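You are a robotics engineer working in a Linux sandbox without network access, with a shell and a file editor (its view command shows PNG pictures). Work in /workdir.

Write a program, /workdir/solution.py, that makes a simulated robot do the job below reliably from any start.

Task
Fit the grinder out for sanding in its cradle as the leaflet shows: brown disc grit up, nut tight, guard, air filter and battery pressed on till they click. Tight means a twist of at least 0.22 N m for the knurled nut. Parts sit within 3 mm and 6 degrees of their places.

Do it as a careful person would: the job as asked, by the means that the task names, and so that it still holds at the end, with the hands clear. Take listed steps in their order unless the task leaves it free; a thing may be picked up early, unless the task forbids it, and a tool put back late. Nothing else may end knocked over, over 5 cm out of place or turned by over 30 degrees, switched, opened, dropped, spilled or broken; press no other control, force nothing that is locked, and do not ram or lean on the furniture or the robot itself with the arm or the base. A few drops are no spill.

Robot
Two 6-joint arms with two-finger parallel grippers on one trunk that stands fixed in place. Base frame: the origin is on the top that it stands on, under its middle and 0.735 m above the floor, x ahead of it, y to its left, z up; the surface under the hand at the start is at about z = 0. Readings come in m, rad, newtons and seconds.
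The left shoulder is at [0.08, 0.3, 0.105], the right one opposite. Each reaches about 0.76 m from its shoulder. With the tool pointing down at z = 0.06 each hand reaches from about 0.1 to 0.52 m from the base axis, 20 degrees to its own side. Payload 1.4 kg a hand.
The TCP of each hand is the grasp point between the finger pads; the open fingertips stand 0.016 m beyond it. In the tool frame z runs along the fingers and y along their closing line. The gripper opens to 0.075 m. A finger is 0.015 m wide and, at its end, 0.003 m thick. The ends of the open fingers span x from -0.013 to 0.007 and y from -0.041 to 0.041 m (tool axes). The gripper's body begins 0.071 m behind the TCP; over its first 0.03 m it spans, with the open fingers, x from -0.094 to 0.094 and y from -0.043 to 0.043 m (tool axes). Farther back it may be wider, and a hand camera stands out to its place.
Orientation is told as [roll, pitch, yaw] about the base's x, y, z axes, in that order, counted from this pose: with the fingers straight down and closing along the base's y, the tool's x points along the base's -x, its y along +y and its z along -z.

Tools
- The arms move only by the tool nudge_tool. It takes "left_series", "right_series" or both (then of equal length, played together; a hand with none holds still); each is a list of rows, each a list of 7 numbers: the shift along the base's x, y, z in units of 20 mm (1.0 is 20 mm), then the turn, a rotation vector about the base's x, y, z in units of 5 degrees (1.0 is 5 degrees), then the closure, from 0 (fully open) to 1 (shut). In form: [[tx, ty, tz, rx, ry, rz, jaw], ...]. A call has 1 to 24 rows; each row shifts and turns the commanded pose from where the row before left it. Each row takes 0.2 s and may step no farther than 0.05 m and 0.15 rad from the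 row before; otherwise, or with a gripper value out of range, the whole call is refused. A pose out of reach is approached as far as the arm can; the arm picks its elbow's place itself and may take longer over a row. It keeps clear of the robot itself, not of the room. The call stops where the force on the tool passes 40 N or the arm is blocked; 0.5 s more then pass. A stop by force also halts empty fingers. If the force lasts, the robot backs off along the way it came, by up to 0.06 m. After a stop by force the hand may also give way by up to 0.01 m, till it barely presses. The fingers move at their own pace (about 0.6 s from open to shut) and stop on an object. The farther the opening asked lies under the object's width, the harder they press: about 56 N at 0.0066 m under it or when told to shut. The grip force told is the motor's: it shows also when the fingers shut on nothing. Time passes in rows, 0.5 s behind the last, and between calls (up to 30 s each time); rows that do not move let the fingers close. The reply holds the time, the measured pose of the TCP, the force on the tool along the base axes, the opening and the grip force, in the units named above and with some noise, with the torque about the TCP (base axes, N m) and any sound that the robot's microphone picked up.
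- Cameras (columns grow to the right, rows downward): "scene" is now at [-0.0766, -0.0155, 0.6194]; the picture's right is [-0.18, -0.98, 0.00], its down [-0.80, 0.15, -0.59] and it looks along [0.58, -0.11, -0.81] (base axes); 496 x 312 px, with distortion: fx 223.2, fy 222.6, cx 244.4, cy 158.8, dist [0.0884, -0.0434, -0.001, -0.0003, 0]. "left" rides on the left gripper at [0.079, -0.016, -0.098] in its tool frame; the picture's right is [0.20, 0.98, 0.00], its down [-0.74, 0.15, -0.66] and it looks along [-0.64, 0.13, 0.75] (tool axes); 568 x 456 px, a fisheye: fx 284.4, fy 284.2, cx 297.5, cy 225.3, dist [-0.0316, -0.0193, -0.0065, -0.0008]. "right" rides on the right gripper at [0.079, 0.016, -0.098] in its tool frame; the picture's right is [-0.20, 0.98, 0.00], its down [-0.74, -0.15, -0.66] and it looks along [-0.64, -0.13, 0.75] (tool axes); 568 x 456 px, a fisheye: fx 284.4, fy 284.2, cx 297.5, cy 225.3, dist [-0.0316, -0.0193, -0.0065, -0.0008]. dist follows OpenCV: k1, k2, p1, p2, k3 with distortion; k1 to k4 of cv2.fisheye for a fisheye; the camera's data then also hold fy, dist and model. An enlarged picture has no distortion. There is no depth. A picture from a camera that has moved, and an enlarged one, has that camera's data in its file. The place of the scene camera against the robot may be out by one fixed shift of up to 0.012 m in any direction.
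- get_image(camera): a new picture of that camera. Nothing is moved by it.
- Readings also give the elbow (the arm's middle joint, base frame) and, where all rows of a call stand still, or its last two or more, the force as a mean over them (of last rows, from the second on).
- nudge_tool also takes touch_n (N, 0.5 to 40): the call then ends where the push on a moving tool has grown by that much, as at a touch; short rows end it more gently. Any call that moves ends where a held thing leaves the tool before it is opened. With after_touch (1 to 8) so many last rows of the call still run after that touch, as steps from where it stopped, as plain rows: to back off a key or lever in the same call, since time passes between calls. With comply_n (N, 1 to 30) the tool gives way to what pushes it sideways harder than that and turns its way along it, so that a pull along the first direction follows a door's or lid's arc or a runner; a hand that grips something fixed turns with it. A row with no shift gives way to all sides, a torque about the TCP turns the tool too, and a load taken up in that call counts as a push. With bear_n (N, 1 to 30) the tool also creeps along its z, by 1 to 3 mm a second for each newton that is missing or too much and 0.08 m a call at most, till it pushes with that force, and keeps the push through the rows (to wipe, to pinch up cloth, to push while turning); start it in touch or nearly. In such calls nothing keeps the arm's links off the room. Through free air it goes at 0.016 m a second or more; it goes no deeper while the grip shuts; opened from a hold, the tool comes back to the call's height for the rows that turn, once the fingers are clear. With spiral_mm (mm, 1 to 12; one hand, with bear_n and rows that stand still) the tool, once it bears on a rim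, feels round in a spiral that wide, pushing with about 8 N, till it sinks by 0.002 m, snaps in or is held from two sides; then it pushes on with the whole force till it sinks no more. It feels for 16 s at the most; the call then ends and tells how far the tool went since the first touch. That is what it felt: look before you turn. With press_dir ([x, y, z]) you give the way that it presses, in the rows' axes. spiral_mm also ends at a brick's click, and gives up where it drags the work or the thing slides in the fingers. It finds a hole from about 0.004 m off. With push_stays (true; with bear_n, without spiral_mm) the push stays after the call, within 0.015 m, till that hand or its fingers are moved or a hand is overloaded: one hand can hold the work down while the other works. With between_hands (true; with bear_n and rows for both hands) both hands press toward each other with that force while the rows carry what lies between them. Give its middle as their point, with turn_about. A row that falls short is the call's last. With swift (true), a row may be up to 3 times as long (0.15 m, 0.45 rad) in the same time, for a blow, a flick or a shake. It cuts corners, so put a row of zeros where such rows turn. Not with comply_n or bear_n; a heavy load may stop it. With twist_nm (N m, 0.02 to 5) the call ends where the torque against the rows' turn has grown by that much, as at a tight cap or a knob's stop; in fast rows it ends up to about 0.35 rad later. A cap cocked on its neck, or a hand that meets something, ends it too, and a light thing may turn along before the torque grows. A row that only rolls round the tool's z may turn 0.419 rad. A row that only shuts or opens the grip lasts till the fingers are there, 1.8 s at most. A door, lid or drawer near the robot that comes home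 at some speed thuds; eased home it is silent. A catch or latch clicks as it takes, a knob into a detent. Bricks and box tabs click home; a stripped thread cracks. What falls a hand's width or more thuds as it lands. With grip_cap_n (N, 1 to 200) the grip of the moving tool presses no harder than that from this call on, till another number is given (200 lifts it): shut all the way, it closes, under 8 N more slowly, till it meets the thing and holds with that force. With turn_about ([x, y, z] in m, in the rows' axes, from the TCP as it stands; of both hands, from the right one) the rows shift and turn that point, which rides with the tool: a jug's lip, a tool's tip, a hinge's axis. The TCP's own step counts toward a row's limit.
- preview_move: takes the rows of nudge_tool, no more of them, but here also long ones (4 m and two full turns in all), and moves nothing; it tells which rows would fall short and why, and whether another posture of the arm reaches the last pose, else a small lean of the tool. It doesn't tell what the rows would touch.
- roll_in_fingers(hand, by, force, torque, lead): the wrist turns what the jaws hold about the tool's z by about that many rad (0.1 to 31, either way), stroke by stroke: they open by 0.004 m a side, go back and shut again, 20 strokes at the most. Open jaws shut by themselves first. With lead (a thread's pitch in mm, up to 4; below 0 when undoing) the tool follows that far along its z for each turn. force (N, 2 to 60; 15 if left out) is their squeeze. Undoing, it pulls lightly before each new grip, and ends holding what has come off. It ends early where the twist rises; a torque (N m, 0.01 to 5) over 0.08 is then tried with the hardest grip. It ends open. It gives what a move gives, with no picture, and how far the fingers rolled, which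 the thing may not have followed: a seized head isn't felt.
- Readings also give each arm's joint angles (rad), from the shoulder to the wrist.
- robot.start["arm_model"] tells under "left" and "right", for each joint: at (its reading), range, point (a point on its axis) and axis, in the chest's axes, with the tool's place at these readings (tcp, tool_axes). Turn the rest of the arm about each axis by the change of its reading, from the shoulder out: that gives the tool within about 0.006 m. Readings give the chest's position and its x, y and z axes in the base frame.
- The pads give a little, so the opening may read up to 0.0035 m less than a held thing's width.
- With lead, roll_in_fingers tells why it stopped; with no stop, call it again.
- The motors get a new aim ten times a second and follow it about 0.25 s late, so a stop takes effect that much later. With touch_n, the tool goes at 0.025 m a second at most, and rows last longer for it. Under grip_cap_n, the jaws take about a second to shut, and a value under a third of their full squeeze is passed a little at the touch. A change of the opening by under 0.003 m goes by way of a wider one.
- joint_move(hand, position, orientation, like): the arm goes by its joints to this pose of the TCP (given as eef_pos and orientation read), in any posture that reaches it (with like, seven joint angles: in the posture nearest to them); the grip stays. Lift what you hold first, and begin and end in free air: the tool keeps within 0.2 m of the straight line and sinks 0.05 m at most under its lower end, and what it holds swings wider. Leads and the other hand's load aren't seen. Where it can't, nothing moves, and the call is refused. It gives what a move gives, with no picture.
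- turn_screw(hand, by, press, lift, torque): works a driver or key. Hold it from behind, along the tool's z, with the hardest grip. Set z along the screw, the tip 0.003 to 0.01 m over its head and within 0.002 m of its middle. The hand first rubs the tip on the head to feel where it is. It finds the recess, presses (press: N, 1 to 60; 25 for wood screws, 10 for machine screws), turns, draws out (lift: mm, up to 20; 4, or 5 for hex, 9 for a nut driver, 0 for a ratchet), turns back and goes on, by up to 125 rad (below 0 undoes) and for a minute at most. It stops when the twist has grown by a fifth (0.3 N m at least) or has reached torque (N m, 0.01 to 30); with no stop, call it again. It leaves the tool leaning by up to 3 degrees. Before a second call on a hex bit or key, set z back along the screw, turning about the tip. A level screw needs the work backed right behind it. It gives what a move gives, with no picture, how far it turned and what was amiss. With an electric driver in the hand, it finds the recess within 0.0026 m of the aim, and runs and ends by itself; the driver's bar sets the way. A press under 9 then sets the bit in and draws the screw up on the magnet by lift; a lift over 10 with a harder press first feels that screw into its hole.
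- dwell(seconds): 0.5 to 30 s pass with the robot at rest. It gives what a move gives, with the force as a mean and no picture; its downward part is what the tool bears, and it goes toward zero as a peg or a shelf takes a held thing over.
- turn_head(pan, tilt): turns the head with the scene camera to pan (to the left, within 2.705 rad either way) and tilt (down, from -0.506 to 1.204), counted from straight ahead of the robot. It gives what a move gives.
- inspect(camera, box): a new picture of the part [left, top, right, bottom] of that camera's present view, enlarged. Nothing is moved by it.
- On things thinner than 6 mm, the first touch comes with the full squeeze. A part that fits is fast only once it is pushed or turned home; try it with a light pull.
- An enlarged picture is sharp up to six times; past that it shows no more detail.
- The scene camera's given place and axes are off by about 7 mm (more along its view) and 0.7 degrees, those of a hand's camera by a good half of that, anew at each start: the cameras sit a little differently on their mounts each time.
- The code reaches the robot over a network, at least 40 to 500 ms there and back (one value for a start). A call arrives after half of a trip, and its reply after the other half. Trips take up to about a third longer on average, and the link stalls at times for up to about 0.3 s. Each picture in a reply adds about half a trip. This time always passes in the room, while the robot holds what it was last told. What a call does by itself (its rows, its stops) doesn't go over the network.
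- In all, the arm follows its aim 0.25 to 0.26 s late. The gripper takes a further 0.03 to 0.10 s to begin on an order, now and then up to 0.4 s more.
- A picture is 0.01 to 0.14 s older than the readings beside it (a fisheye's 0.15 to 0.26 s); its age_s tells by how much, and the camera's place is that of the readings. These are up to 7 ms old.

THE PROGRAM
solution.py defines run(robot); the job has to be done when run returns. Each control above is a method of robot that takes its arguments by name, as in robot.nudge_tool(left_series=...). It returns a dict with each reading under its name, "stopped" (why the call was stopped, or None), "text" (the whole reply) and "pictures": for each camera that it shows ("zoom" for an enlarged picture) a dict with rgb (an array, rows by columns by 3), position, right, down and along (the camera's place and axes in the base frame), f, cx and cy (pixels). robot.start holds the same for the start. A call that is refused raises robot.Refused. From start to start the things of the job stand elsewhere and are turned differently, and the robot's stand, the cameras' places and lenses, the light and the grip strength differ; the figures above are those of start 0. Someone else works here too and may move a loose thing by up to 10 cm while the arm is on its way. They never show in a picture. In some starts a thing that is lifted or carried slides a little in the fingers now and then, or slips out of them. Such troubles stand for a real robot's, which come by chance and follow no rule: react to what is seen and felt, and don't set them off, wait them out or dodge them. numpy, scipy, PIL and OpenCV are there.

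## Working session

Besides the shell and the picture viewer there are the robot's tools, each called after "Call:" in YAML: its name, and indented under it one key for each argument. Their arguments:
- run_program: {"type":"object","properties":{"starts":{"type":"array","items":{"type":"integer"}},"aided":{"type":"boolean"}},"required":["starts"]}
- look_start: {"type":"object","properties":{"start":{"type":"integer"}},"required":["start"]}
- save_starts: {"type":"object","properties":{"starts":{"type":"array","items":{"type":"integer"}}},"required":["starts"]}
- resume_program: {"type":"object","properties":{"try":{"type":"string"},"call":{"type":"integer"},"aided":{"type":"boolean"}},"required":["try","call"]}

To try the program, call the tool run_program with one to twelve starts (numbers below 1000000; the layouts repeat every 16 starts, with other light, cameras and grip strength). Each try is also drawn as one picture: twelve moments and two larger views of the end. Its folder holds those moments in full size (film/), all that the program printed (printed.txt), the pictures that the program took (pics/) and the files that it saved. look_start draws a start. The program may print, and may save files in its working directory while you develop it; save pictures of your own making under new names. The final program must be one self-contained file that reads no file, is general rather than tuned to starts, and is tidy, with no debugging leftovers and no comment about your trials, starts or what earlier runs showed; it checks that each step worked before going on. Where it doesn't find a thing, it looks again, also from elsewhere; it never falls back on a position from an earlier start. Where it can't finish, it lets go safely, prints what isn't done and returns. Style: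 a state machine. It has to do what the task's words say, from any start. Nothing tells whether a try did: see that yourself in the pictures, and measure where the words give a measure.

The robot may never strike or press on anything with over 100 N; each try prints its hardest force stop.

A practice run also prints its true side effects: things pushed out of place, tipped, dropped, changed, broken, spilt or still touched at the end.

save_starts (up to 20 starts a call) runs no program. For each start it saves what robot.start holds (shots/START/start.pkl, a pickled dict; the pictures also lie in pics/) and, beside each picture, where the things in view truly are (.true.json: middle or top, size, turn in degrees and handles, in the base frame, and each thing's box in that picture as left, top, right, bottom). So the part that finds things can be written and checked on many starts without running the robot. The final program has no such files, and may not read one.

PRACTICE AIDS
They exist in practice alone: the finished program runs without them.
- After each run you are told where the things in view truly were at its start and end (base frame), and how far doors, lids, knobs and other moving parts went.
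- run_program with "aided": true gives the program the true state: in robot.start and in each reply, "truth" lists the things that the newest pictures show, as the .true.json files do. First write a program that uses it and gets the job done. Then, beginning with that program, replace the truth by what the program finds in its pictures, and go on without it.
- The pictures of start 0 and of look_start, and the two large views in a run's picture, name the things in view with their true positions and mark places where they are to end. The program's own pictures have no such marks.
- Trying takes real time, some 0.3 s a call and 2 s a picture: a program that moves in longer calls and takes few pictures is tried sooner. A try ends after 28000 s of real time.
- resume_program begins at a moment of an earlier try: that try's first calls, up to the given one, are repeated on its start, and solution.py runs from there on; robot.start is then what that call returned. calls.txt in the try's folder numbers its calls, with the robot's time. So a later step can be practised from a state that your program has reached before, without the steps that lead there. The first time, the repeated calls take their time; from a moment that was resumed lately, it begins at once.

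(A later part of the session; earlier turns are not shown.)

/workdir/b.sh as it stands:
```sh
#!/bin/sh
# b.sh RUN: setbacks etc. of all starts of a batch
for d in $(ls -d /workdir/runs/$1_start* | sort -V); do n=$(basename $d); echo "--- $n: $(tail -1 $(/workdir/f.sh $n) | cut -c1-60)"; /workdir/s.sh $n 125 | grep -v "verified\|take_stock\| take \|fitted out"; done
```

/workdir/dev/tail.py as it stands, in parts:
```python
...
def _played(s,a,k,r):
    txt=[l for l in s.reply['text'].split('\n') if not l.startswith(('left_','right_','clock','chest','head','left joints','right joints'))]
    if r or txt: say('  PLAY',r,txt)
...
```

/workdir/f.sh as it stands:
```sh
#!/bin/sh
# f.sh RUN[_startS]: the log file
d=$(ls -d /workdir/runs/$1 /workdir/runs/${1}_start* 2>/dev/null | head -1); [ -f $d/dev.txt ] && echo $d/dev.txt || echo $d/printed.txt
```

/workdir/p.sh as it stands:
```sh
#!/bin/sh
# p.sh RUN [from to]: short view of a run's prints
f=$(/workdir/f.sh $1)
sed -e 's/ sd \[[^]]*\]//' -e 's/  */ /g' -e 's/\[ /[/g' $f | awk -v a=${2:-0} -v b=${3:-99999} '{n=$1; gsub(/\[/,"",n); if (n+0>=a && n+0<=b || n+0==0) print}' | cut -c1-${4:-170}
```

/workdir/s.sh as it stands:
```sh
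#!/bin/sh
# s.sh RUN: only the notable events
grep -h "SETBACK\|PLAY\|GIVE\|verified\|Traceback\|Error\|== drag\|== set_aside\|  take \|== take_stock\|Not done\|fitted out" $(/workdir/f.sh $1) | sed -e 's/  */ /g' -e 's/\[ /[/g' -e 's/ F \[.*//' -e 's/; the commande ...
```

```bash
cd /workdir; ./s.sh 037_start55 170; ./p.sh 037_start55 60 200 | cut -c1-170 | head -120
```

```text
[22 156s] take right shift 0.76 miss [0.2 0.4 1.9]
[25 166s] == set_aside ['guard'] right TRUE [252. -305. 82.] z52 tilt 2 yaw 90.0 gap 2.1
[41 270s] take left direct 1.00 miss [0.3 1.2 2.9]
[67 371s] verified
[73 425s] take left shift -0.23 miss [0. -1. -3.2]
[73 425s] == drag ['flange'] left TRUE [346. 186. 4.] z0 tilt 0 yaw -5.0 gap 0.1
[81 467s] SETBACK the steel flange is no longer where it was
[81 467s] == take_stock ['flange'] left TRUE [322. 179. 4.] z0 tilt 0 yaw -5.0 gap 53.6
[89 538s] PLAY stopped in row 5 (left hand): the force on the tool passed its limit at 45 N (the readings are from after the stop)
[90 542s] SETBACK the steel flange has less room than it seemed
[90 542s] == take_stock ['flange'] left TRUE [322. 179. 4.] z0 tilt 0 yaw -5.0 gap 0.1
[91 544s] PLAY None ['stops so far: 1, the hardest at 45 N']
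[93 551s] PLAY None ['stops so far: 1, the hardest at 45 N']
[95 580s] PLAY None ['stops so far: 1, the hardest at 45 N']
[97 588s] PLAY None ['stops so far: 1, the hardest at 45 N']
[99 593s] PLAY None ['stops so far: 1, the hardest at 45 N']
[100 596s] PLAY None ['stops so far: 1, the hardest at 45 N']
[100 596s] take left shift 0.09 miss [0.8 4.3 -10.1]
[100 596s] == drag ['flange'] left TRUE [322. 179. 4.] z0 tilt 0 yaw -5.0 gap 0.1
[105 624s] PLAY None ['stops so far: 1, the hardest at 45 N']
[106 626s] PLAY None ['stops so far: 1, the hardest at 45 N']
[107 631s] PLAY None ['stops so far: 1, the hardest at 45 N']
[109 643s] PLAY None ['stops so far: 1, the hardest at 45 N']
[111 651s] PLAY None ['stops so far: 1, the hardest at 45 N']
[113 657s] PLAY None ['stops so far: 1, the hardest at 45 N']
[114 661s] PLAY None ['stops so far: 1, the hardest at 45 N']
[114 661s] take left direct 1.21 miss [0.3 -0.6 -0.8]
[115 663s] PLAY None ['stops so far: 1, the hardest at 45 N']
[116 667s] PLAY None ['stops so far: 1, the hardest at 45 N']
[118 678s] PLAY None ['stops so far: 1, the hardest at 45 N']
[121 689s] PLAY None ['stops so far: 1, the hardest at 45 N']
[124 702s] PLAY None ['stops so far: 1, the hardest at 45 N']
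[125 705s] PLAY None ['stops so far: 1, the hardest at 45 N']
[126 708s] PLAY None ['stops so far: 1, the hardest at 45 N']
[127 711s] PLAY None ['stops so far: 1, the hardest at 45 N']
[129 718s] PLAY None ['stops so far: 1, the hardest at 45 N']
[132 730s] PLAY None ['stops so far: 1, the hardest at 45 N']
[135 738s] PLAY None ['stops so far: 1, the hardest at 45 N']
[136 742s] PLAY None ['stops so far: 1, the hardest at 45 N']
[138 748s] PLAY None ['stops so far: 1, the hardest at 45 N']
[139 750s] verified
[140 758s] PLAY None ['stops so far: 1, the hardest at 45 N']
[141 763s] SETBACK the backing pad is no longer where it was
[141 763s] == take_stock ['pad'] left TRUE [278. 214. 49.] z-17 tilt 81 yaw -175.0 gap 39.9
[142 768s] PLAY None ['stops so far: 1, the hardest at 45 N']
[145 776s] PLAY None ['stops so far: 1, the hardest at 45 N']
[147 785s] PLAY None ['stops so far: 1, the hardest at 45 N']
[155 817s] PLAY None ['stops so far: 1, the hardest at 45 N']
[156 832s] SETBACK the pad was not found
[156 832s] == take_stock ['pad'] left TRUE [278. 214. 49.] z-17 tilt 81 yaw -175.0 gap 74.7
[157 839s] PLAY None ['stops so far: 1, the hardest at 45 N']
[159 845s] PLAY None ['stops so far: 1, the hardest at 45 N']
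[161 852s] PLAY None ['stops so far: 1, the hardest at 45 N']
[168 867s] PLAY None ['stops so far: 1, the hardest at 45 N']
[170 873s] PLAY None ['stops so far: 1, the hardest at 45 N']
[171 877s] PLAY None ['stops so far: 1, the hardest at 45 N']
[173 884s] PLAY None ['stops so far: 1, the hardest at 45 N']
[175 892s] PLAY None ['stops so far: 1, the hardest at 45 N']
[176 895s] PLAY None ['stops so far: 1, the hardest at 45 N']
[178 904s] PLAY None ['stops so far: 1, the hardest at 45 N']
[179 908s] PLAY None ['stops so far: 1, the hardest at 45 N']
[181 916s] PLAY None ['stops so far: 1, the hardest at 45 N']
[189 942s] PLAY None ['stops so far: 1, the hardest at 45 N']
[192 960s] PLAY None ['stops so far: 1, the hardest at 45 N']
[193 963s] PLAY None ['stops so far: 1, the hardest at 45 N']
[195 968s] PLAY None ['stops so far: 1, the hardest at 45 N']
[197 974s] PLAY None ['stops so far: 1, the hardest at 45 N']
[200 983s] PLAY None ['stops so far: 1, the hardest at 45 N']
[201 986s] PLAY None ['stops so far: 1, the hardest at 45 N']
[203 1001s] PLAY None ['stops so far: 1, the hardest at 45 N']
[204 1004s] PLAY None ['stops so far: 1, the hardest at 45 N']
[206 1016s] PLAY None ['stops so far: 1, the hardest at 45 N']
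[207 1020s] PLAY None ['stops so far: 1, the hardest at 45 N']
[209 1027s] PLAY None ['stops so far: 1, the hardest at 45 N']
[211 1033s] PLAY None ['stops so far: 1, the hardest at 45 N']
[213 1047s] PLAY None ['stops so far: 1, the hardest at 45 N']
[214 1050s] PLAY None ['stops so far: 1, the hardest at 45 N']
[215 1052s] SETBACK the pad was not found
[215 1052s] == take_stock ['pad'] right TRUE [278. 214. 49.] z-17 tilt 81 yaw -175.0 gap 74.8
[216 1055s] PLAY None ['stops so far: 1, the hardest at 45 N']
[223 1068s] PLAY None ['stops so far: 1, the hardest at 45 N']
[225 1076s] PLAY None ['stops so far: 1, the hardest at 45 N']
[226 1078s] PLAY None ['stops so far: 1, the hardest at 45 N']
[229 1089s] PLAY None ['stops so far: 1, the hardest at 45 N']
[231 1096s] PLAY None ['stops so far: 1, the hardest at 45 N']
[232 1098s] PLAY None ['stops so far: 1, the hardest at 45 N']
[235 1109s] PLAY None ['stops so far: 1, the hardest at 45 N']
[238 1119s] PLAY None ['stops so far: 1, the hardest at 45 N']
[246 1145s] PLAY None ['stops so far: 1, the hardest at 45 N']
[249 1168s] PLAY None ['stops so far: 1, the hardest at 45 N']
[251 1189s] PLAY None ['stops so far: 1, the hardest at 45 N']
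[253 1199s] PLAY None ['stops so far: 1, the hardest at 45 N']
[254 1202s] PLAY None ['stops so far: 1, the hardest at 45 N']
[256 1210s] PLAY None ['stops so far: 1, the hardest at 45 N']
[257 1214s] PLAY None ['stops so far: 1, the hardest at 45 N']
[259 1230s] PLAY None ['stops so far: 1, the hardest at 45 N']
[260 1232s] PLAY None ['stops so far: 1, the hardest at 45 N']
[262 1240s] PLAY None ['stops so far: 1, the hardest at 45 N']
[264 1258s] PLAY None ['stops so far: 1, the hardest at 45 N']
[266 1264s] PLAY None ['stops so far: 1, the hardest at 45 N']
[267 1266s] SETBACK the pad was not found
[267 1266s] == take_stock ['pad'] left TRUE [278. 214. 49.] z-17 tilt 81 yaw -175.0 gap 74.7
[0 0s] == survey ['guard'] left TRUE [256. -306. 27.] z0 tilt 0 yaw 89.0 gap 75.0 F [-0.1 0. 0.6]
[0 1s] observe left left q0.85 n102 d [7.1 -5.1 -2.7] [-0.5 0.3 0.4]
[0 2s] observe right right q0.86 n102 d [0.9 1.6 0.5] [0. 0.2 0. ]
[61 353s] PLAY None ['heard: snap']
[62 356s] == release ['guard'] left off [-0.2 -0. -0.2] lean 1.1 yaw 0.3 TRUE [360. 79. 132.] z104 tilt 0 yaw -90.0 gap 3.4 F [2.5 -4.4 0.6]
[65 364s] == verify ['guard'] left off [-0.2 -0. -0.2] lean 1.1 yaw 0.3 TRUE [360. 79. 132.] z105 tilt 0 yaw -90.0 gap 17.4 F [-3.5 4.1 -5.3]
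[67 370s] track scene grinder q0.70 n195 d [-0.2 0. 0.1] [0.2 0.1 0.1]
[67 370s] track scene guard q0.78 n202 d [-0.2 -0.2 0.2] [0.4 -0.2 0.3]
[67 370s] on_seat ('scene', 0.1049) True off [-0.2 -0.2 0.2] lean 0.4 yaw 0.3 TRUE [360. 79. 132.] z105 tilt 0 yaw -90.0 gap 17.4 F [0.7 -1.4 -1.5]
[67 371s] verified
[67 371s] == find ['flange'] left TRUE [346. 186. 4.] z0 tilt 0 yaw -5.0 gap 17.4 F [0.7 -1.4 -1.5]
[67 371s] == approach ['flange'] left TRUE [346. 186. 4.] z0 tilt 0 yaw -5.0 gap 17.4 F [0.7 -1.4 -1.5]
[69 412s] about left True grinder:0.63/226 cradle:0.65/245 pad:0.82/126 blue disc:0.85/104 disc:0.69/51 flange:0.74/109 d [-1.7 2.6 2. ] [-0.3 -0.2 -0.4]
[69 413s] track left flange q0.74 n109 d [0. 0.1 -0.1] [-0. -0. 0.]
[69 413s] == close_in ['flange'] left TRUE [346. 186. 4.] z0 tilt 0 yaw -5.0 gap 0.1 F [0.7 1. 2.2]
[71 419s] track left flange q0.74 n101 d [0.2 1.2 -0. ] [0.1 -0. 0.1]
[72 423s] settle miss [-0.9 -0.3 -0.3]
[73 425s] take left shift -0.23 miss [0. -1. -3.2]
[73 425s] == drag ['flange'] left TRUE [346. 186. 4.] z0 tilt 0 yaw -5.0 gap 0.1 F [-1.5 -0.7 10.1]
[79 449s] == approach ['flange'] left TRUE [322. 179. 4.] z0 tilt 0 yaw -5.0 gap 0.1 F [-0.9 -1. -3.3]
[81 466s] about left True grinder:0.69/148 cradle:0.70/266 pad:0.77/99 blue disc:0.85/36 disc:0.72/49 flange:0.12/105 d [-1.3 0.9 1. ] [-0.1 0.3 -0.4]
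[81 467s] track left flange q0.12 n105 d [0. 0. 0.] [0. 0. 0.]
[81 467s] SETBACK the steel flange is no longer where it was
[81 467s] == take_stock ['flange'] left TRUE [322. 179. 4.] z0 tilt 0 yaw -5.0 gap 53.6 F [-0.3 4.5 -2.5]
[81 467s] == find ['flange'] left TRUE [322. 179. 4.] z0 tilt 0 yaw -5.0 gap 53.6 F [-0.3 4.5 -2.5]
[85 476s] observe scene flange q0.78 n111 d [0.2 -0.1 -0. ] [-0. -0. -0.]
[85 476s] == approach ['flange'] left TRUE [322. 179. 4.] z0 tilt 0 yaw -5.0 gap 53.6 F [-2.6 -3. -5.9]
[88 535s] about left True pad:0.86/109 disc:0.82/104 flange:0.73/67 d [3.9 0.3 -3.2] [0.2 1.3 -0.2]
[88 536s] track left flange q0.73 n67 d [0. 0.1 -0.2] [0.1 -0. -0. ]
[88 536s] == close_in ['flange'] left TRUE [322. 179. 4.] z0 tilt 0 yaw -5.0 gap 0.1 F [-8.6 3.5 26.6]
[89 538s] PLAY stopped in row 5 (left hand): the force on the tool passed its limit at 45 N (the readings are from after the stop); the commanded pose is now the measured
[90 542s] track left flange q0.66 n87 d [5.7 -3. 0.5] [-0.1 -0.1 0. ]
[90 542s] SETBACK the steel flange has less room than it seemed
[90 542s] == take_stock ['flange'] left TRUE [322. 179. 4.] z0 tilt 0 yaw -5.0 gap 0.1 F [-2.4 1.4 2.3]
[91 544s] PLAY None ['stops so far: 1, the hardest at 45 N']
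[93 551s] PLAY None ['stops so far: 1, the hardest at 45 N']
[93 551s] == find ['flange'] left TRUE [322. 179. 4.] z0 tilt 0 yaw -5.0 gap 6.0 F [-0.2 4.5 -1.8]
[93 551s] == approach ['flange'] left TRUE [322. 179. 4.] z0 tilt 0 yaw -5.0 gap 6.0 F [-0.2 4.5 -1.8]
[94 577s] renewed {'hand': 'left', 'position': [0.2937, 0.1734, 0.1259], 'like': [1.052, -0.105, 0.0, 2.194, 1.002, 2.295, -1.152], 'orientation': [0.4, 0.623, -2.054]} s
[95 580s] PLAY None ['stops so far: 1, the hardest at 45 N']
[96 584s] about left True cradle:0.68/208 pad:0.11/103 flange:0.28/98 d [-0.1 -0.7 1.6] [-0.4 -0.5 0.1]
[96 584s] track left flange q0.72 n96 d [-6.2 2.9 -0.3] [-0. -0. 0.]
[96 584s] == close_in ['flange'] left TRUE [322. 179. 4.] z0 tilt 0 yaw -5.0 gap 0.1 F [1.8 -0.8 1.9]
[97 588s] PLAY None ['stops so far: 1, the hardest at 45 N']
[98 590s] track left flange q0.78 n73 d [0.4 0.5 0. ] [0.1 -0. 0.1]
[99 593s] PLAY None ['stops so far: 1, the hardest at 45 N']
[99 593s] settle miss [0.4 -0.5 0.3]
[100 596s] PLAY None ['stops so far: 1, the hardest at 45 N']
[100 596s] take left shift 0.09 miss [0.8 4.3 -10.1]
[100 596s] == drag ['flange'] left TRUE [322. 179. 4.] z0 tilt 0 yaw -5.0 gap 0.1 F [-11. -5. 19.2]
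[105 624s] PLAY None ['stops so far: 1, the hardest at 45 N']
[106 626s] PLAY None ['stops so far: 1, the hardest at 45 N']
[107 631s] PLAY None ['stops so far: 1, the hardest at 45 N']
[107 631s] == approach ['flange'] left TRUE [235. 138. 4.] z0 tilt 0 yaw 2.0 gap 0.1 F [-1.2 -0.6 -3.1]
[109 643s] PLAY None ['stops so far: 1, the hardest at 45 N']
[110 647s] about left True grinder:0.72/341 cradle:0.67/441 pad:0.21/86 blue disc:0.78/78 filter:0.80/135 flange:0.73/106 d [1. -0.2 -0.5] [-0.1 -0.2 0. ]
[110 647s] track left flange q0.73 n106 d [0.2 0. -0.2] [-0. -0.1 -0. ]
[110 647s] == close_in ['flange'] left TRUE [235. 138. 4.] z0 tilt 0 yaw 2.0 gap 54.0 F [0.4 -3.2 2.2]
[111 651s] PLAY None ['stops so far: 1, the hardest at 45 N']
[112 655s] track left flange q0.74 n108 d [1.4 -1.9 1.5] [-0.3 -0.4 -0. ]
[113 657s] PLAY None ['stops so far: 1, the hardest at 45 N']
[113 657s] settle miss [0.7 -1. -0.8]
[114 661s] PLAY None ['stops so far: 1, the hardest at 45 N']
[114 661s] take left direct 1.21 miss [0.3 -0.6 -0.8]
[114 661s] == grasp ['flange'] left TRUE [235. 138. 4.] z0 tilt 0 yaw 2.0 gap 54.0 F [-3. -1.1 7.4]
[115 663s] PLAY None ['stops so far: 1, the hardest at 45 N']
[115 663s] == lift ['flange'] left TRUE [235. 138. 4.] z0 tilt 0 yaw 2.0 gap 36.8 F [-2.7 -1.3 8.8]
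[116 667s] PLAY None ['stops so far: 1, the hardest at 45 N']
[117 670s] track left flange q0.70 n105 d [-0. 0.5 -0.5] [-0.9 0.4 0.3]
[117 670s] == carry ['flange'] left TRUE [232. 141. 57.] z52 tilt 1 yaw 2.0 gap 36.8 F [-0.4 0.4 -4.3]
[118 678s] PLAY None ['stops so far: 1, the hardest at 45 N']
[119 680s] track scene grinder q0.73 n302 d [0.8 0. 0. ] [0.2 0. 0.1]
[119 681s] track scene flange q0.75 n83 d [-0.9 -1.1 -0.4] [-0.1 0.7 -0.1]
[120 684s] track left grinder q0.60 n304 d [0.8 -0.2 -0.3] [-0.1 -0.2 0.3]
[120 684s] track left flange q0.67 n105 d [-0. 0. -0.1] [0. -0.1 0. ]
[120 684s] seat off [1. -1.6 63.8] lean 0.6 yaw 74.5 TRUE [358. 88. 194.] z190 tilt 1 yaw -13.0 gap 36.8 F [-5. 2. -4.8]
[120 684s] == align ['flange'] left off [1. -1.6 63.8] lean 0.6 yaw 74.5 TRUE [358. 88. 194.] z190 tilt 1 yaw -13.0 gap 36.8 F [-5. 2. -4.8]
[121 689s] PLAY None ['stops so far: 1, the hardest at 45 N']
[122 693s] track left grinder q0.59 n285 d [-0.4 0.8 0.7] [0.1 -0. 0. ]
[122 694s] track left flange q0.67 n105 d [0. -0. -0.] [-0. -0. 0.]
[123 697s] track scene grinder q0.75 n282 d [0. -0. 0.1] [0. -0. -0.1]
[123 698s] track scene flange q0.72 n81 d [-0.1 -0. -0. ] [0. 0.2 -0. ]
[123 698s] seat off [1.4 1.6 51. ] lean 0.4 yaw 75.0 TRUE [361. 87. 181.] z177 tilt 1 yaw -12.0 gap 36.8 F [4.1 -4.7 3.3]
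[124 702s] PLAY None ['stops so far: 1, the hardest at 45 N']
[124 702s] settle miss [-0. 1.6 0.7]
[125 705s] PLAY None ['stops so far: 1, the hardest at 45 N']
[125 705s] settle miss [-0.9 0.4 0.3]
[126 708s] PLAY None ['stops so far: 1, the hardest at 45 N']
[126 708s] settle miss [0. -1.1 -0.5]
[127 711s] PLAY None ['stops so far: 1, the hardest at 45 N']
[127 711s] settle miss [-0.4 0.4 1.4]
[128 714s] track left grinder q0.65 n274 d [0.1 0.5 0.4] [0.1 -0.1 0.1]
[128 714s] track left flange q0.71 n105 d [2.2 -0. -1.1] [0.2 -2.5 -0.2]
[128 714s] seat off [0.2 1.4 43. ] lean 2.1 yaw 74.8 TRUE [359. 89. 174.] z170 tilt 1 yaw -12.0 gap 36.8 F [4.3 -4.2 2.5]
[128 714s] == insert ['flange'] left off [0.2 1.4 43. ] lean 2.1 yaw 74.8 TRUE [359. 89. 174.] z170 tilt 1 yaw -12.0 gap 36.8 F [4.3 -4.2 2.5]
[129 718s] PLAY None ['stops so far: 1, the hardest at 45 N']
[130 722s] track left grinder q0.68 n226 d [0.5 -0.1 -0.1] [-0. -0.1 0. ]
[130 722s] track left flange q0.73 n103 d [-0.1 -0. 0.1] [0.1 0.1 -0.1]
[131 725s] track scene grinder q0.74 n281 d [0. -0. 0.] [0. -0. -0.]
[131 725s] track scene flange q0.75 n78 d [-1.7 0.1 0.7] [-0.3 0.7 0.1]
[131 725s] seat off [0.3 0.4 29.2] lean 0.4 yaw 75.2 TRUE [359. 89. 159.] z155 tilt 1 yaw -12.0 gap 36.8 F [-1.1 -0.4 2.2]
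[132 730s] PLAY None ['stops so far: 1, the hardest at 45 N']
[133 733s] track left grinder q0.74 n142 d [1.1 -0.4 0.5] [0.1 0. -0.3]
[133 733s] track left flange q0.75 n94 d [0. 0. 0.1] [0.2 0. -0. ]
[134 736s] track scene grinder q0.76 n239 d [0. -0.1 0.1] [-0. -0. -0.]
[134 736s] track scene flange q0.78 n71 d [-0.4 -0. -0. ] [-0.2 0.2 0. ]
[134 736s] seat off [-0.6 0.6 1.7] lean 0.0 yaw 75.1 TRUE [360. 90. 132.] z127 tilt 1 yaw -12.0 gap 36.8 F [4.7 -3.8 1.6]
[134 736s] == release ['flange'] left off [-0.6 0.6 1.7] lean 0.0 yaw 75.1 TRUE [360. 90. 132.] z127 tilt 1 yaw -12.0 gap 36.8 F [4.7 -3.8 1.6]
[135 738s] PLAY None ['stops so far: 1, the hardest at 45 N']
[136 742s] PLAY None ['stops so far: 1, the hardest at 45 N']
[136 742s] == verify ['flange'] left off [-0.6 0.6 1.7] lean 0.0 yaw 75.1 TRUE [360. 89. 130.] z126 tilt 0 yaw -12.0 gap 50.5 F [-4.3 4.2 -4.2]
[138 748s] PLAY None ['stops so far: 1, the hardest at 45 N']
[139 750s] track scene grinder q0.74 n329 d [0. 0. 0.1] [0. 0. -0.]
[139 750s] track scene flange q0.78 n97 d [-0.1 0.5 0.2] [-1.9 -0.3 -0. ]
[139 750s] on_seat ('scene', 0.1258) True off [-0.5 -0. 0.2] lean 1.9 yaw 75.0 TRUE [360. 89. 130.] z126 tilt 0 yaw -12.0 gap 50.5 F [0.6 -2.4 -2.6]
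[139 750s] verified
[139 750s] == find ['pad'] left TRUE [278. 214. 49.] z-17 tilt 81 yaw -175.0 gap 50.5 F [0.6 -2.4 -2.6]
[139 751s] == approach ['pad'] left TRUE [278. 214. 49.] z-17 tilt 81 yaw -175.0 gap 50.5 F [0.6 -2.4 -2.6]
[140 758s] PLAY None ['stops so far: 1, the hardest at 45 N']
[141 762s] about left True grinder:0.66/414 cradle:0.66/211 pad:0.26/126 blue disc:0.86/50 disc:0.77/88 d [-0.3 1.1 0.2] [-0.5 -0.5 0.2]
```

View /workdir/runs/037_start55/film.png

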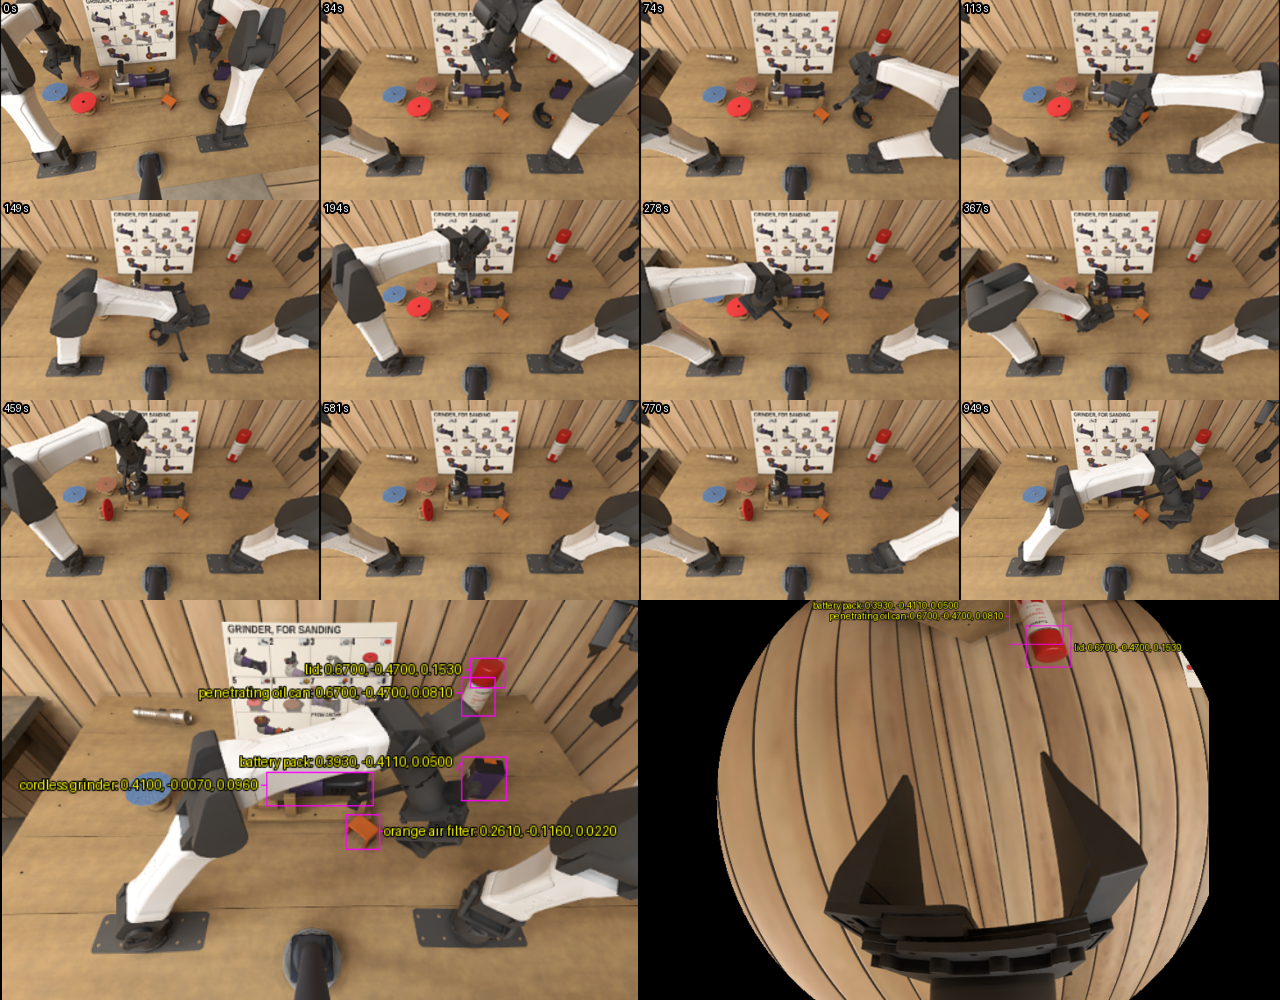

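```bash
cd /workdir && sed -i "s/'left joints','right joints'))/'left joints','right joints','stops so far'))/" dev/tail.py; ./b.sh 037 | grep -v "stops so far" | cut -c1-150 | head -70; grep -n "twist" runs/037_start65/dev.txt | sed -e 's/  */ /g' -e 's/ sd \[[^]]*\]//' | cut -c1-200 | head -24
```

```text
--- 037_start55: [267 1266s] == take_stock ['pad'] left  TRUE [278. 214.  49.
[25 166s] == set_aside ['guard'] right TRUE [252. -305. 82.] z52 tilt 2 yaw 90.0 gap 2.1
[73 425s] == drag ['flange'] left TRUE [346. 186. 4.] z0 tilt 0 yaw -5.0 gap 0.1
[81 467s] SETBACK the steel flange is no longer where it was
[89 538s] PLAY stopped in row 5 (left hand): the force on the tool passed its limit at 45 N (the readings are from after the 
[90 542s] SETBACK the steel flange has less room than it seemed
[100 596s] == drag ['flange'] left TRUE [322. 179. 4.] z0 tilt 0 yaw -5.0 gap 0.1
[141 763s] SETBACK the backing pad is no longer where it was
[156 832s] SETBACK the pad was not found
[215 1052s] SETBACK the pad was not found
[267 1266s] SETBACK the pad was not found
--- 037_start56: [531 1910s] == finish [] right 
[156 684s] == drag ['nut'] left TRUE [486. 88. 7.] z0 tilt 0 yaw 169.0 gap 0.0
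[201 847s] PLAY stopped in row 4 (left hand): the torque grew by the amount asked
[228 956s] PLAY stopped in row 4 (left hand): the torque grew by the amount asked
[245 1006s] PLAY stopped in row 4 (left hand): the torque grew by the amount asked
[262 1053s] PLAY stopped in row 3 (left hand): the torque grew by the amount asked
[277 1099s] PLAY stopped in row 4 (left hand): the torque grew by the amount asked
[302 1189s] PLAY stopped in row 4 (left hand): the torque grew by the amount asked
[321 1253s] PLAY stopped in row 4 (left hand): the torque grew by the amount asked
[349 1340s] PLAY stopped in row 4 (left hand): the torque grew by the amount asked
[382 1476s] PLAY stopped in row 4 (left hand): the torque grew by the amount asked
[403 1549s] PLAY stopped in row 4 (left hand): the torque grew by the amount asked
[423 1610s] PLAY stopped in row 4 (left hand): the torque grew by the amount asked
[443 1674s] PLAY stopped in row 3 (left hand): the torque grew by the amount asked
--- 037_start57: [413 1643s] == finish [] right 
[36 234s] == set_aside ['guard'] left TRUE [197. -314. 71.] z42 tilt 1 yaw -21.0 gap 2.9
[88 534s] == drag ['flange'] right TRUE [440. 82. 4.] z0 tilt 0 yaw 91.0 gap 0.1
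[197 877s] SETBACK the knurled nut is no longer where it was
[311 1361s] PLAY stopped in row 3 (left hand): the torque grew by the amount asked
[372 1519s] == set_aside ['battery'] right TRUE [240. -75. 86.] z34 tilt 3 yaw 60.0 gap 61.7
--- 037_start58: [406 1693s] == finish [] right 
[39 216s] == set_aside ['guard'] left TRUE [87. -141. 79.] z51 tilt 1 yaw -140.0 gap 2.8
[52 296s] SETBACK the guard is no longer where it was
[200 897s] == drag ['nut'] left TRUE [453. 198. 7.] z0 tilt 0 yaw 120.0 gap 0.0
[302 1408s] PLAY stopped in row 13 (left hand): the torque grew by the amount asked
[362 1560s] == set_aside ['battery'] right TRUE [420. -128. 91.] z39 tilt 3 yaw 140.0 gap 43.8
--- 037_start59: [412 1550s] == finish [] right 
[25 157s] == set_aside ['guard'] right TRUE [217. -316. 79.] z51 tilt 1 yaw 78.0 gap 3.0
[197 771s] PLAY stopped in row 3 (left hand): the torque grew by the amount asked
[213 818s] PLAY stopped in row 3 (left hand): the torque grew by the amount asked
[262 1063s] PLAY stopped in row 4 (left hand): the torque grew by the amount asked
[282 1126s] PLAY stopped in row 3 (left hand): the torque grew by the amount asked
[321 1325s] PLAY stopped in row 18 (left hand): the torque grew by the amount asked
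[341 1365s] SETBACK the air filter is no longer where it was
--- 037_start60: [366 1417s] == finish [] right 
[185 729s] PLAY stopped in row 3 (left hand): the torque grew by the amount asked
[206 812s] PLAY stopped in row 4 (left hand): the torque grew by the amount asked
[222 861s] PLAY stopped in row 4 (left hand): the torque grew by the amount asked
[286 1200s] PLAY stopped in row 18 (left hand): the torque grew by the amount asked
--- 037_start61: [626 2199s] == finish [] right 
[26 168s] == set_aside ['guard'] right TRUE [137. -167. 81.] z53 tilt 0 yaw -103.0 gap 2.6
[76 370s] SETBACK the fingers missed the steel flange
[219 869s] PLAY stopped in row 4 (left hand): the torque grew by the amount asked
[268 1101s] PLAY stopped in row 4 (left hand): the torque grew by the amount asked
[285 1149s] PLAY stopped in row 4 (left hand): the torque grew by the amount asked
[305 1211s] PLAY stopped in row 4 (left hand): the torque grew by the amount asked
[325 1276s] PLAY stopped in row 4 (left hand): the torque grew by the amount asked
[345 1324s] PLAY stopped in row 4 (left hand): the torque grew by the amount asked
[365 1376s] PLAY stopped in row 3 (left hand): the torque grew by the amount asked
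[386 1437s] PLAY stopped in row 4 (left hand): the torque grew by the amount asked
[406 1489s] PLAY stopped in row 4 (left hand): the torque grew by the amount asked
[426 1550s] PLAY stopped in row 4 (left hand): the torque grew by the amount asked
[463 1711s] PLAY stopped in row 4 (left hand): the torque grew by the amount asked
[483 1779s] PLAY stopped in row 4 (left hand): the torque grew by the amount asked
[503 1844s] PLAY stopped in row 4 (left hand): the torque grew by the amount asked
[567 2015s] == set_aside ['battery'] right TRUE [229. -50. 95.] z44 tilt 3 yaw 46.0 gap 62.0
[582 2055s] PLAY stopped in row 12 (right hand): the held thing left the tool
[582 2055s] SETBACK the battery is not in the hand
--- 037_start62: [382 1548s] == finish [] right 
256:[192 787s] twist 0.14 raw 0.08 hand [ -3.8 -2.2 156.9] off [-0. -2. 8.6] lean 5.1 yaw 135.1 TRUE [357. 95. 171.] z162 tilt 5 yaw -50.0 gap 38.2 F [-6.8 2.1 0.5]
258:[196 810s] twist 0.11 raw 0.06 hand [ -1.5 3.3 158.2] off [-0. -0. 8.2] lean 0.0 yaw 0.0 TRUE [362. 93. 169.] z151 tilt 27 yaw -166.0 gap 40.4 F [-6.3 1.9 -2.2]
260:[200 842s] twist 0.11 raw 0.07 hand [ -1.1 2.2 160.2] off [ 0. -0. 7.7] lean 0.0 yaw 0.0 TRUE [360. 90. 160.] z153 tilt 1 yaw 73.0 gap 37.7 F [-6.6 2.1 0.3]
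262:[204 880s] twist 0.13 raw 0.09 hand [ -1.5 1.4 159.1] off [-0. -0. 7.2] lean 0.0 yaw 0.0 TRUE [360. 91. 160.] z153 tilt 2 yaw -46.0 gap 37.8 F [-5.9 0.1 1.1]
264:[208 915s] twist 0.10 raw 0.05 hand [ -1.8 1.7 159.6] off [ 0. -0. 6.8] lean 0.0 yaw 0.0 TRUE [360. 91. 161.] z153 tilt 2 yaw -166.0 gap 38.1 F [-6.4 2.2 0.2]
266:[212 941s] twist 0.12 raw 0.08 hand [ -1.3 1. 159.5] off [-0. 0. 6.3] lean 0.0 yaw 0.0 TRUE [360. 91. 160.] z153 tilt 1 yaw 72.0 gap 37.9 F [-6.2 0.8 -1.9]
268:[216 977s] twist 0.12 raw 0.08 hand [ -1.2 1. 159.5] off [-0. -0. 5.8] lean 0.0 yaw 0.0 TRUE [360. 91. 160.] z153 tilt 1 yaw -49.0 gap 37.6 F [-5.9 2. 0.7]
270:[220 1013s] twist 0.12 raw 0.07 hand [ -2.6 1.7 159.9] off [-0. 0. 5.4] lean 0.0 yaw 0.0 TRUE [360. 91. 160.] z153 tilt 1 yaw -169.0 gap 38.0 F [-6.2 2.5 -0.1]
272:[224 1041s] twist 0.11 raw 0.06 hand [ -2.6 1.2 158.4] off [ 0. -0. 4.9] lean 0.0 yaw 0.0 TRUE [360. 91. 161.] z153 tilt 2 yaw 72.0 gap 37.5 F [-7. 1.7 -0.6]
274:[228 1074s] twist 0.12 raw 0.07 hand [ -1.7 1.2 161. ] off [-0. -0. 4.4] lean 0.0 yaw 0.0 TRUE [359. 91. 160.] z153 tilt 1 yaw -48.0 gap 37.9 F [-6.7 1.3 0.1]
276:[232 1109s] twist 0.10 raw 0.06 hand [ -1.2 1.5 158.7] off [-0. -0. 4.] lean 0.0 yaw 0.0 TRUE [360. 91. 160.] z153 tilt 1 yaw -169.0 gap 38.0 F [-6.6 0.9 -2. ]
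278:[236 1147s] twist 0.14 raw 0.10 hand [ -2.9 1.3 158.5] off [-0. 0. 3.5] lean 0.0 yaw 0.0 TRUE [360. 91. 160.] z153 tilt 1 yaw 72.0 gap 38.0 F [-5.5 1.9 -1.6]
280:[240 1183s] twist 0.10 raw 0.06 hand [ -1.7 1.7 159.9] off [-0. -0. 3.] lean 0.0 yaw 0.0 TRUE [360. 91. 161.] z153 tilt 2 yaw -49.0 gap 37.9 F [-5.9 2. -1.1]
282:[244 1213s] twist 0.08 raw 0.05 hand [ -0.1 1. 159.3] off [0. 0. 2.6] lean 0.0 yaw 0.0 TRUE [360. 91. 161.] z153 tilt 1 yaw -169.0 gap 38.0 F [-5.9 0.3 -1.3]
284:[248 1247s] twist 0.13 raw 0.08 hand [ -2.4 1.7 160.4] off [-0. -0. 2.1] lean 0.0 yaw 0.0 TRUE [360. 91. 160.] z153 tilt 1 yaw 72.0 gap 37.9 F [-6.7 2.5 -0.5]
286:[252 1282s] twist 0.10 raw 0.06 hand [ -1.9 1.2 159.5] off [-0. -0. 1.6] lean 0.0 yaw 0.0 TRUE [360. 92. 161.] z153 tilt 2 yaw -48.0 gap 37.8 F [-6.1 1.9 -2.6]
288:[256 1316s] twist 0.11 raw 0.06 hand [ -1.9 0.9 160.1] off [-0. -0. 1.2] lean 0.0 yaw 0.0 TRUE [360. 92. 160.] z153 tilt 1 yaw -167.0 gap 38.0 F [-6.6 2.8 0.3]
290:[260 1342s] twist 0.17 raw 0.11 hand [ -3.3 1.3 159.8] off [-0. -0. 0.7] lean 0.0 yaw 0.0 TRUE [360. 91. 160.] z153 tilt 2 yaw 73.0 gap 37.6 F [-6.9 2.1 0.4]
292:[264 1366s] twist 0.14 raw 0.11 hand [ -0.5 0.9 159.1] off [-0. -0. 0.2] lean 0.0 yaw 0.0 TRUE [359. 92. 160.] z153 tilt 1 yaw -47.0 gap 37.3 F [-5.7 2.2 0. ]
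294:[268 1392s] twist 0.15 raw 0.09 hand [ -2.9 1.4 160.2] off [ 0. -0. -0.] lean 0.0 yaw 0.0 TRUE [360. 91. 160.] z153 tilt 2 yaw -167.0 gap 37.4 F [-7.3 1.5 0.3]
296:[272 1413s] twist 0.08 raw 0.04 hand [ -1.4 0.6 158.6] off [ 0. -0. -0.] lean 0.0 yaw 0.0 TRUE [359. 92. 161.] z153 tilt 2 yaw 73.0 gap 38.0 F [-6.7 2.4 -0.7]
298:[276 1447s] twist 0.09 raw 0.04 hand [ -2.5 1.6 160.2] off [ 0. -0. -0.] lean 0.0 yaw 0.0 TRUE [360. 91. 160.] z153 tilt 1 yaw -48.0 gap 37.8 F [-6.3 1.8 -0.2]
300:[280 1480s] twist 0.09 raw 0.05 hand [ -1.5 1.2 159.1] off [ 0. -0. -0.] lean 0.0 yaw 0.0 TRUE [360. 92. 160.] z153 tilt 1 yaw -169.0 gap 37.8 F [-6.9 1.6 0.4]
302:[284 1506s] twist 0.11 raw 0.06 hand [ -2.7 1. 159.5] off [ 0. -0. -0.] lean 0.0 yaw 0.0 TRUE [359. 91. 160.] z153 tilt 1 yaw 71.0 gap 37.5 F [-6. 1.4 0.3]
```

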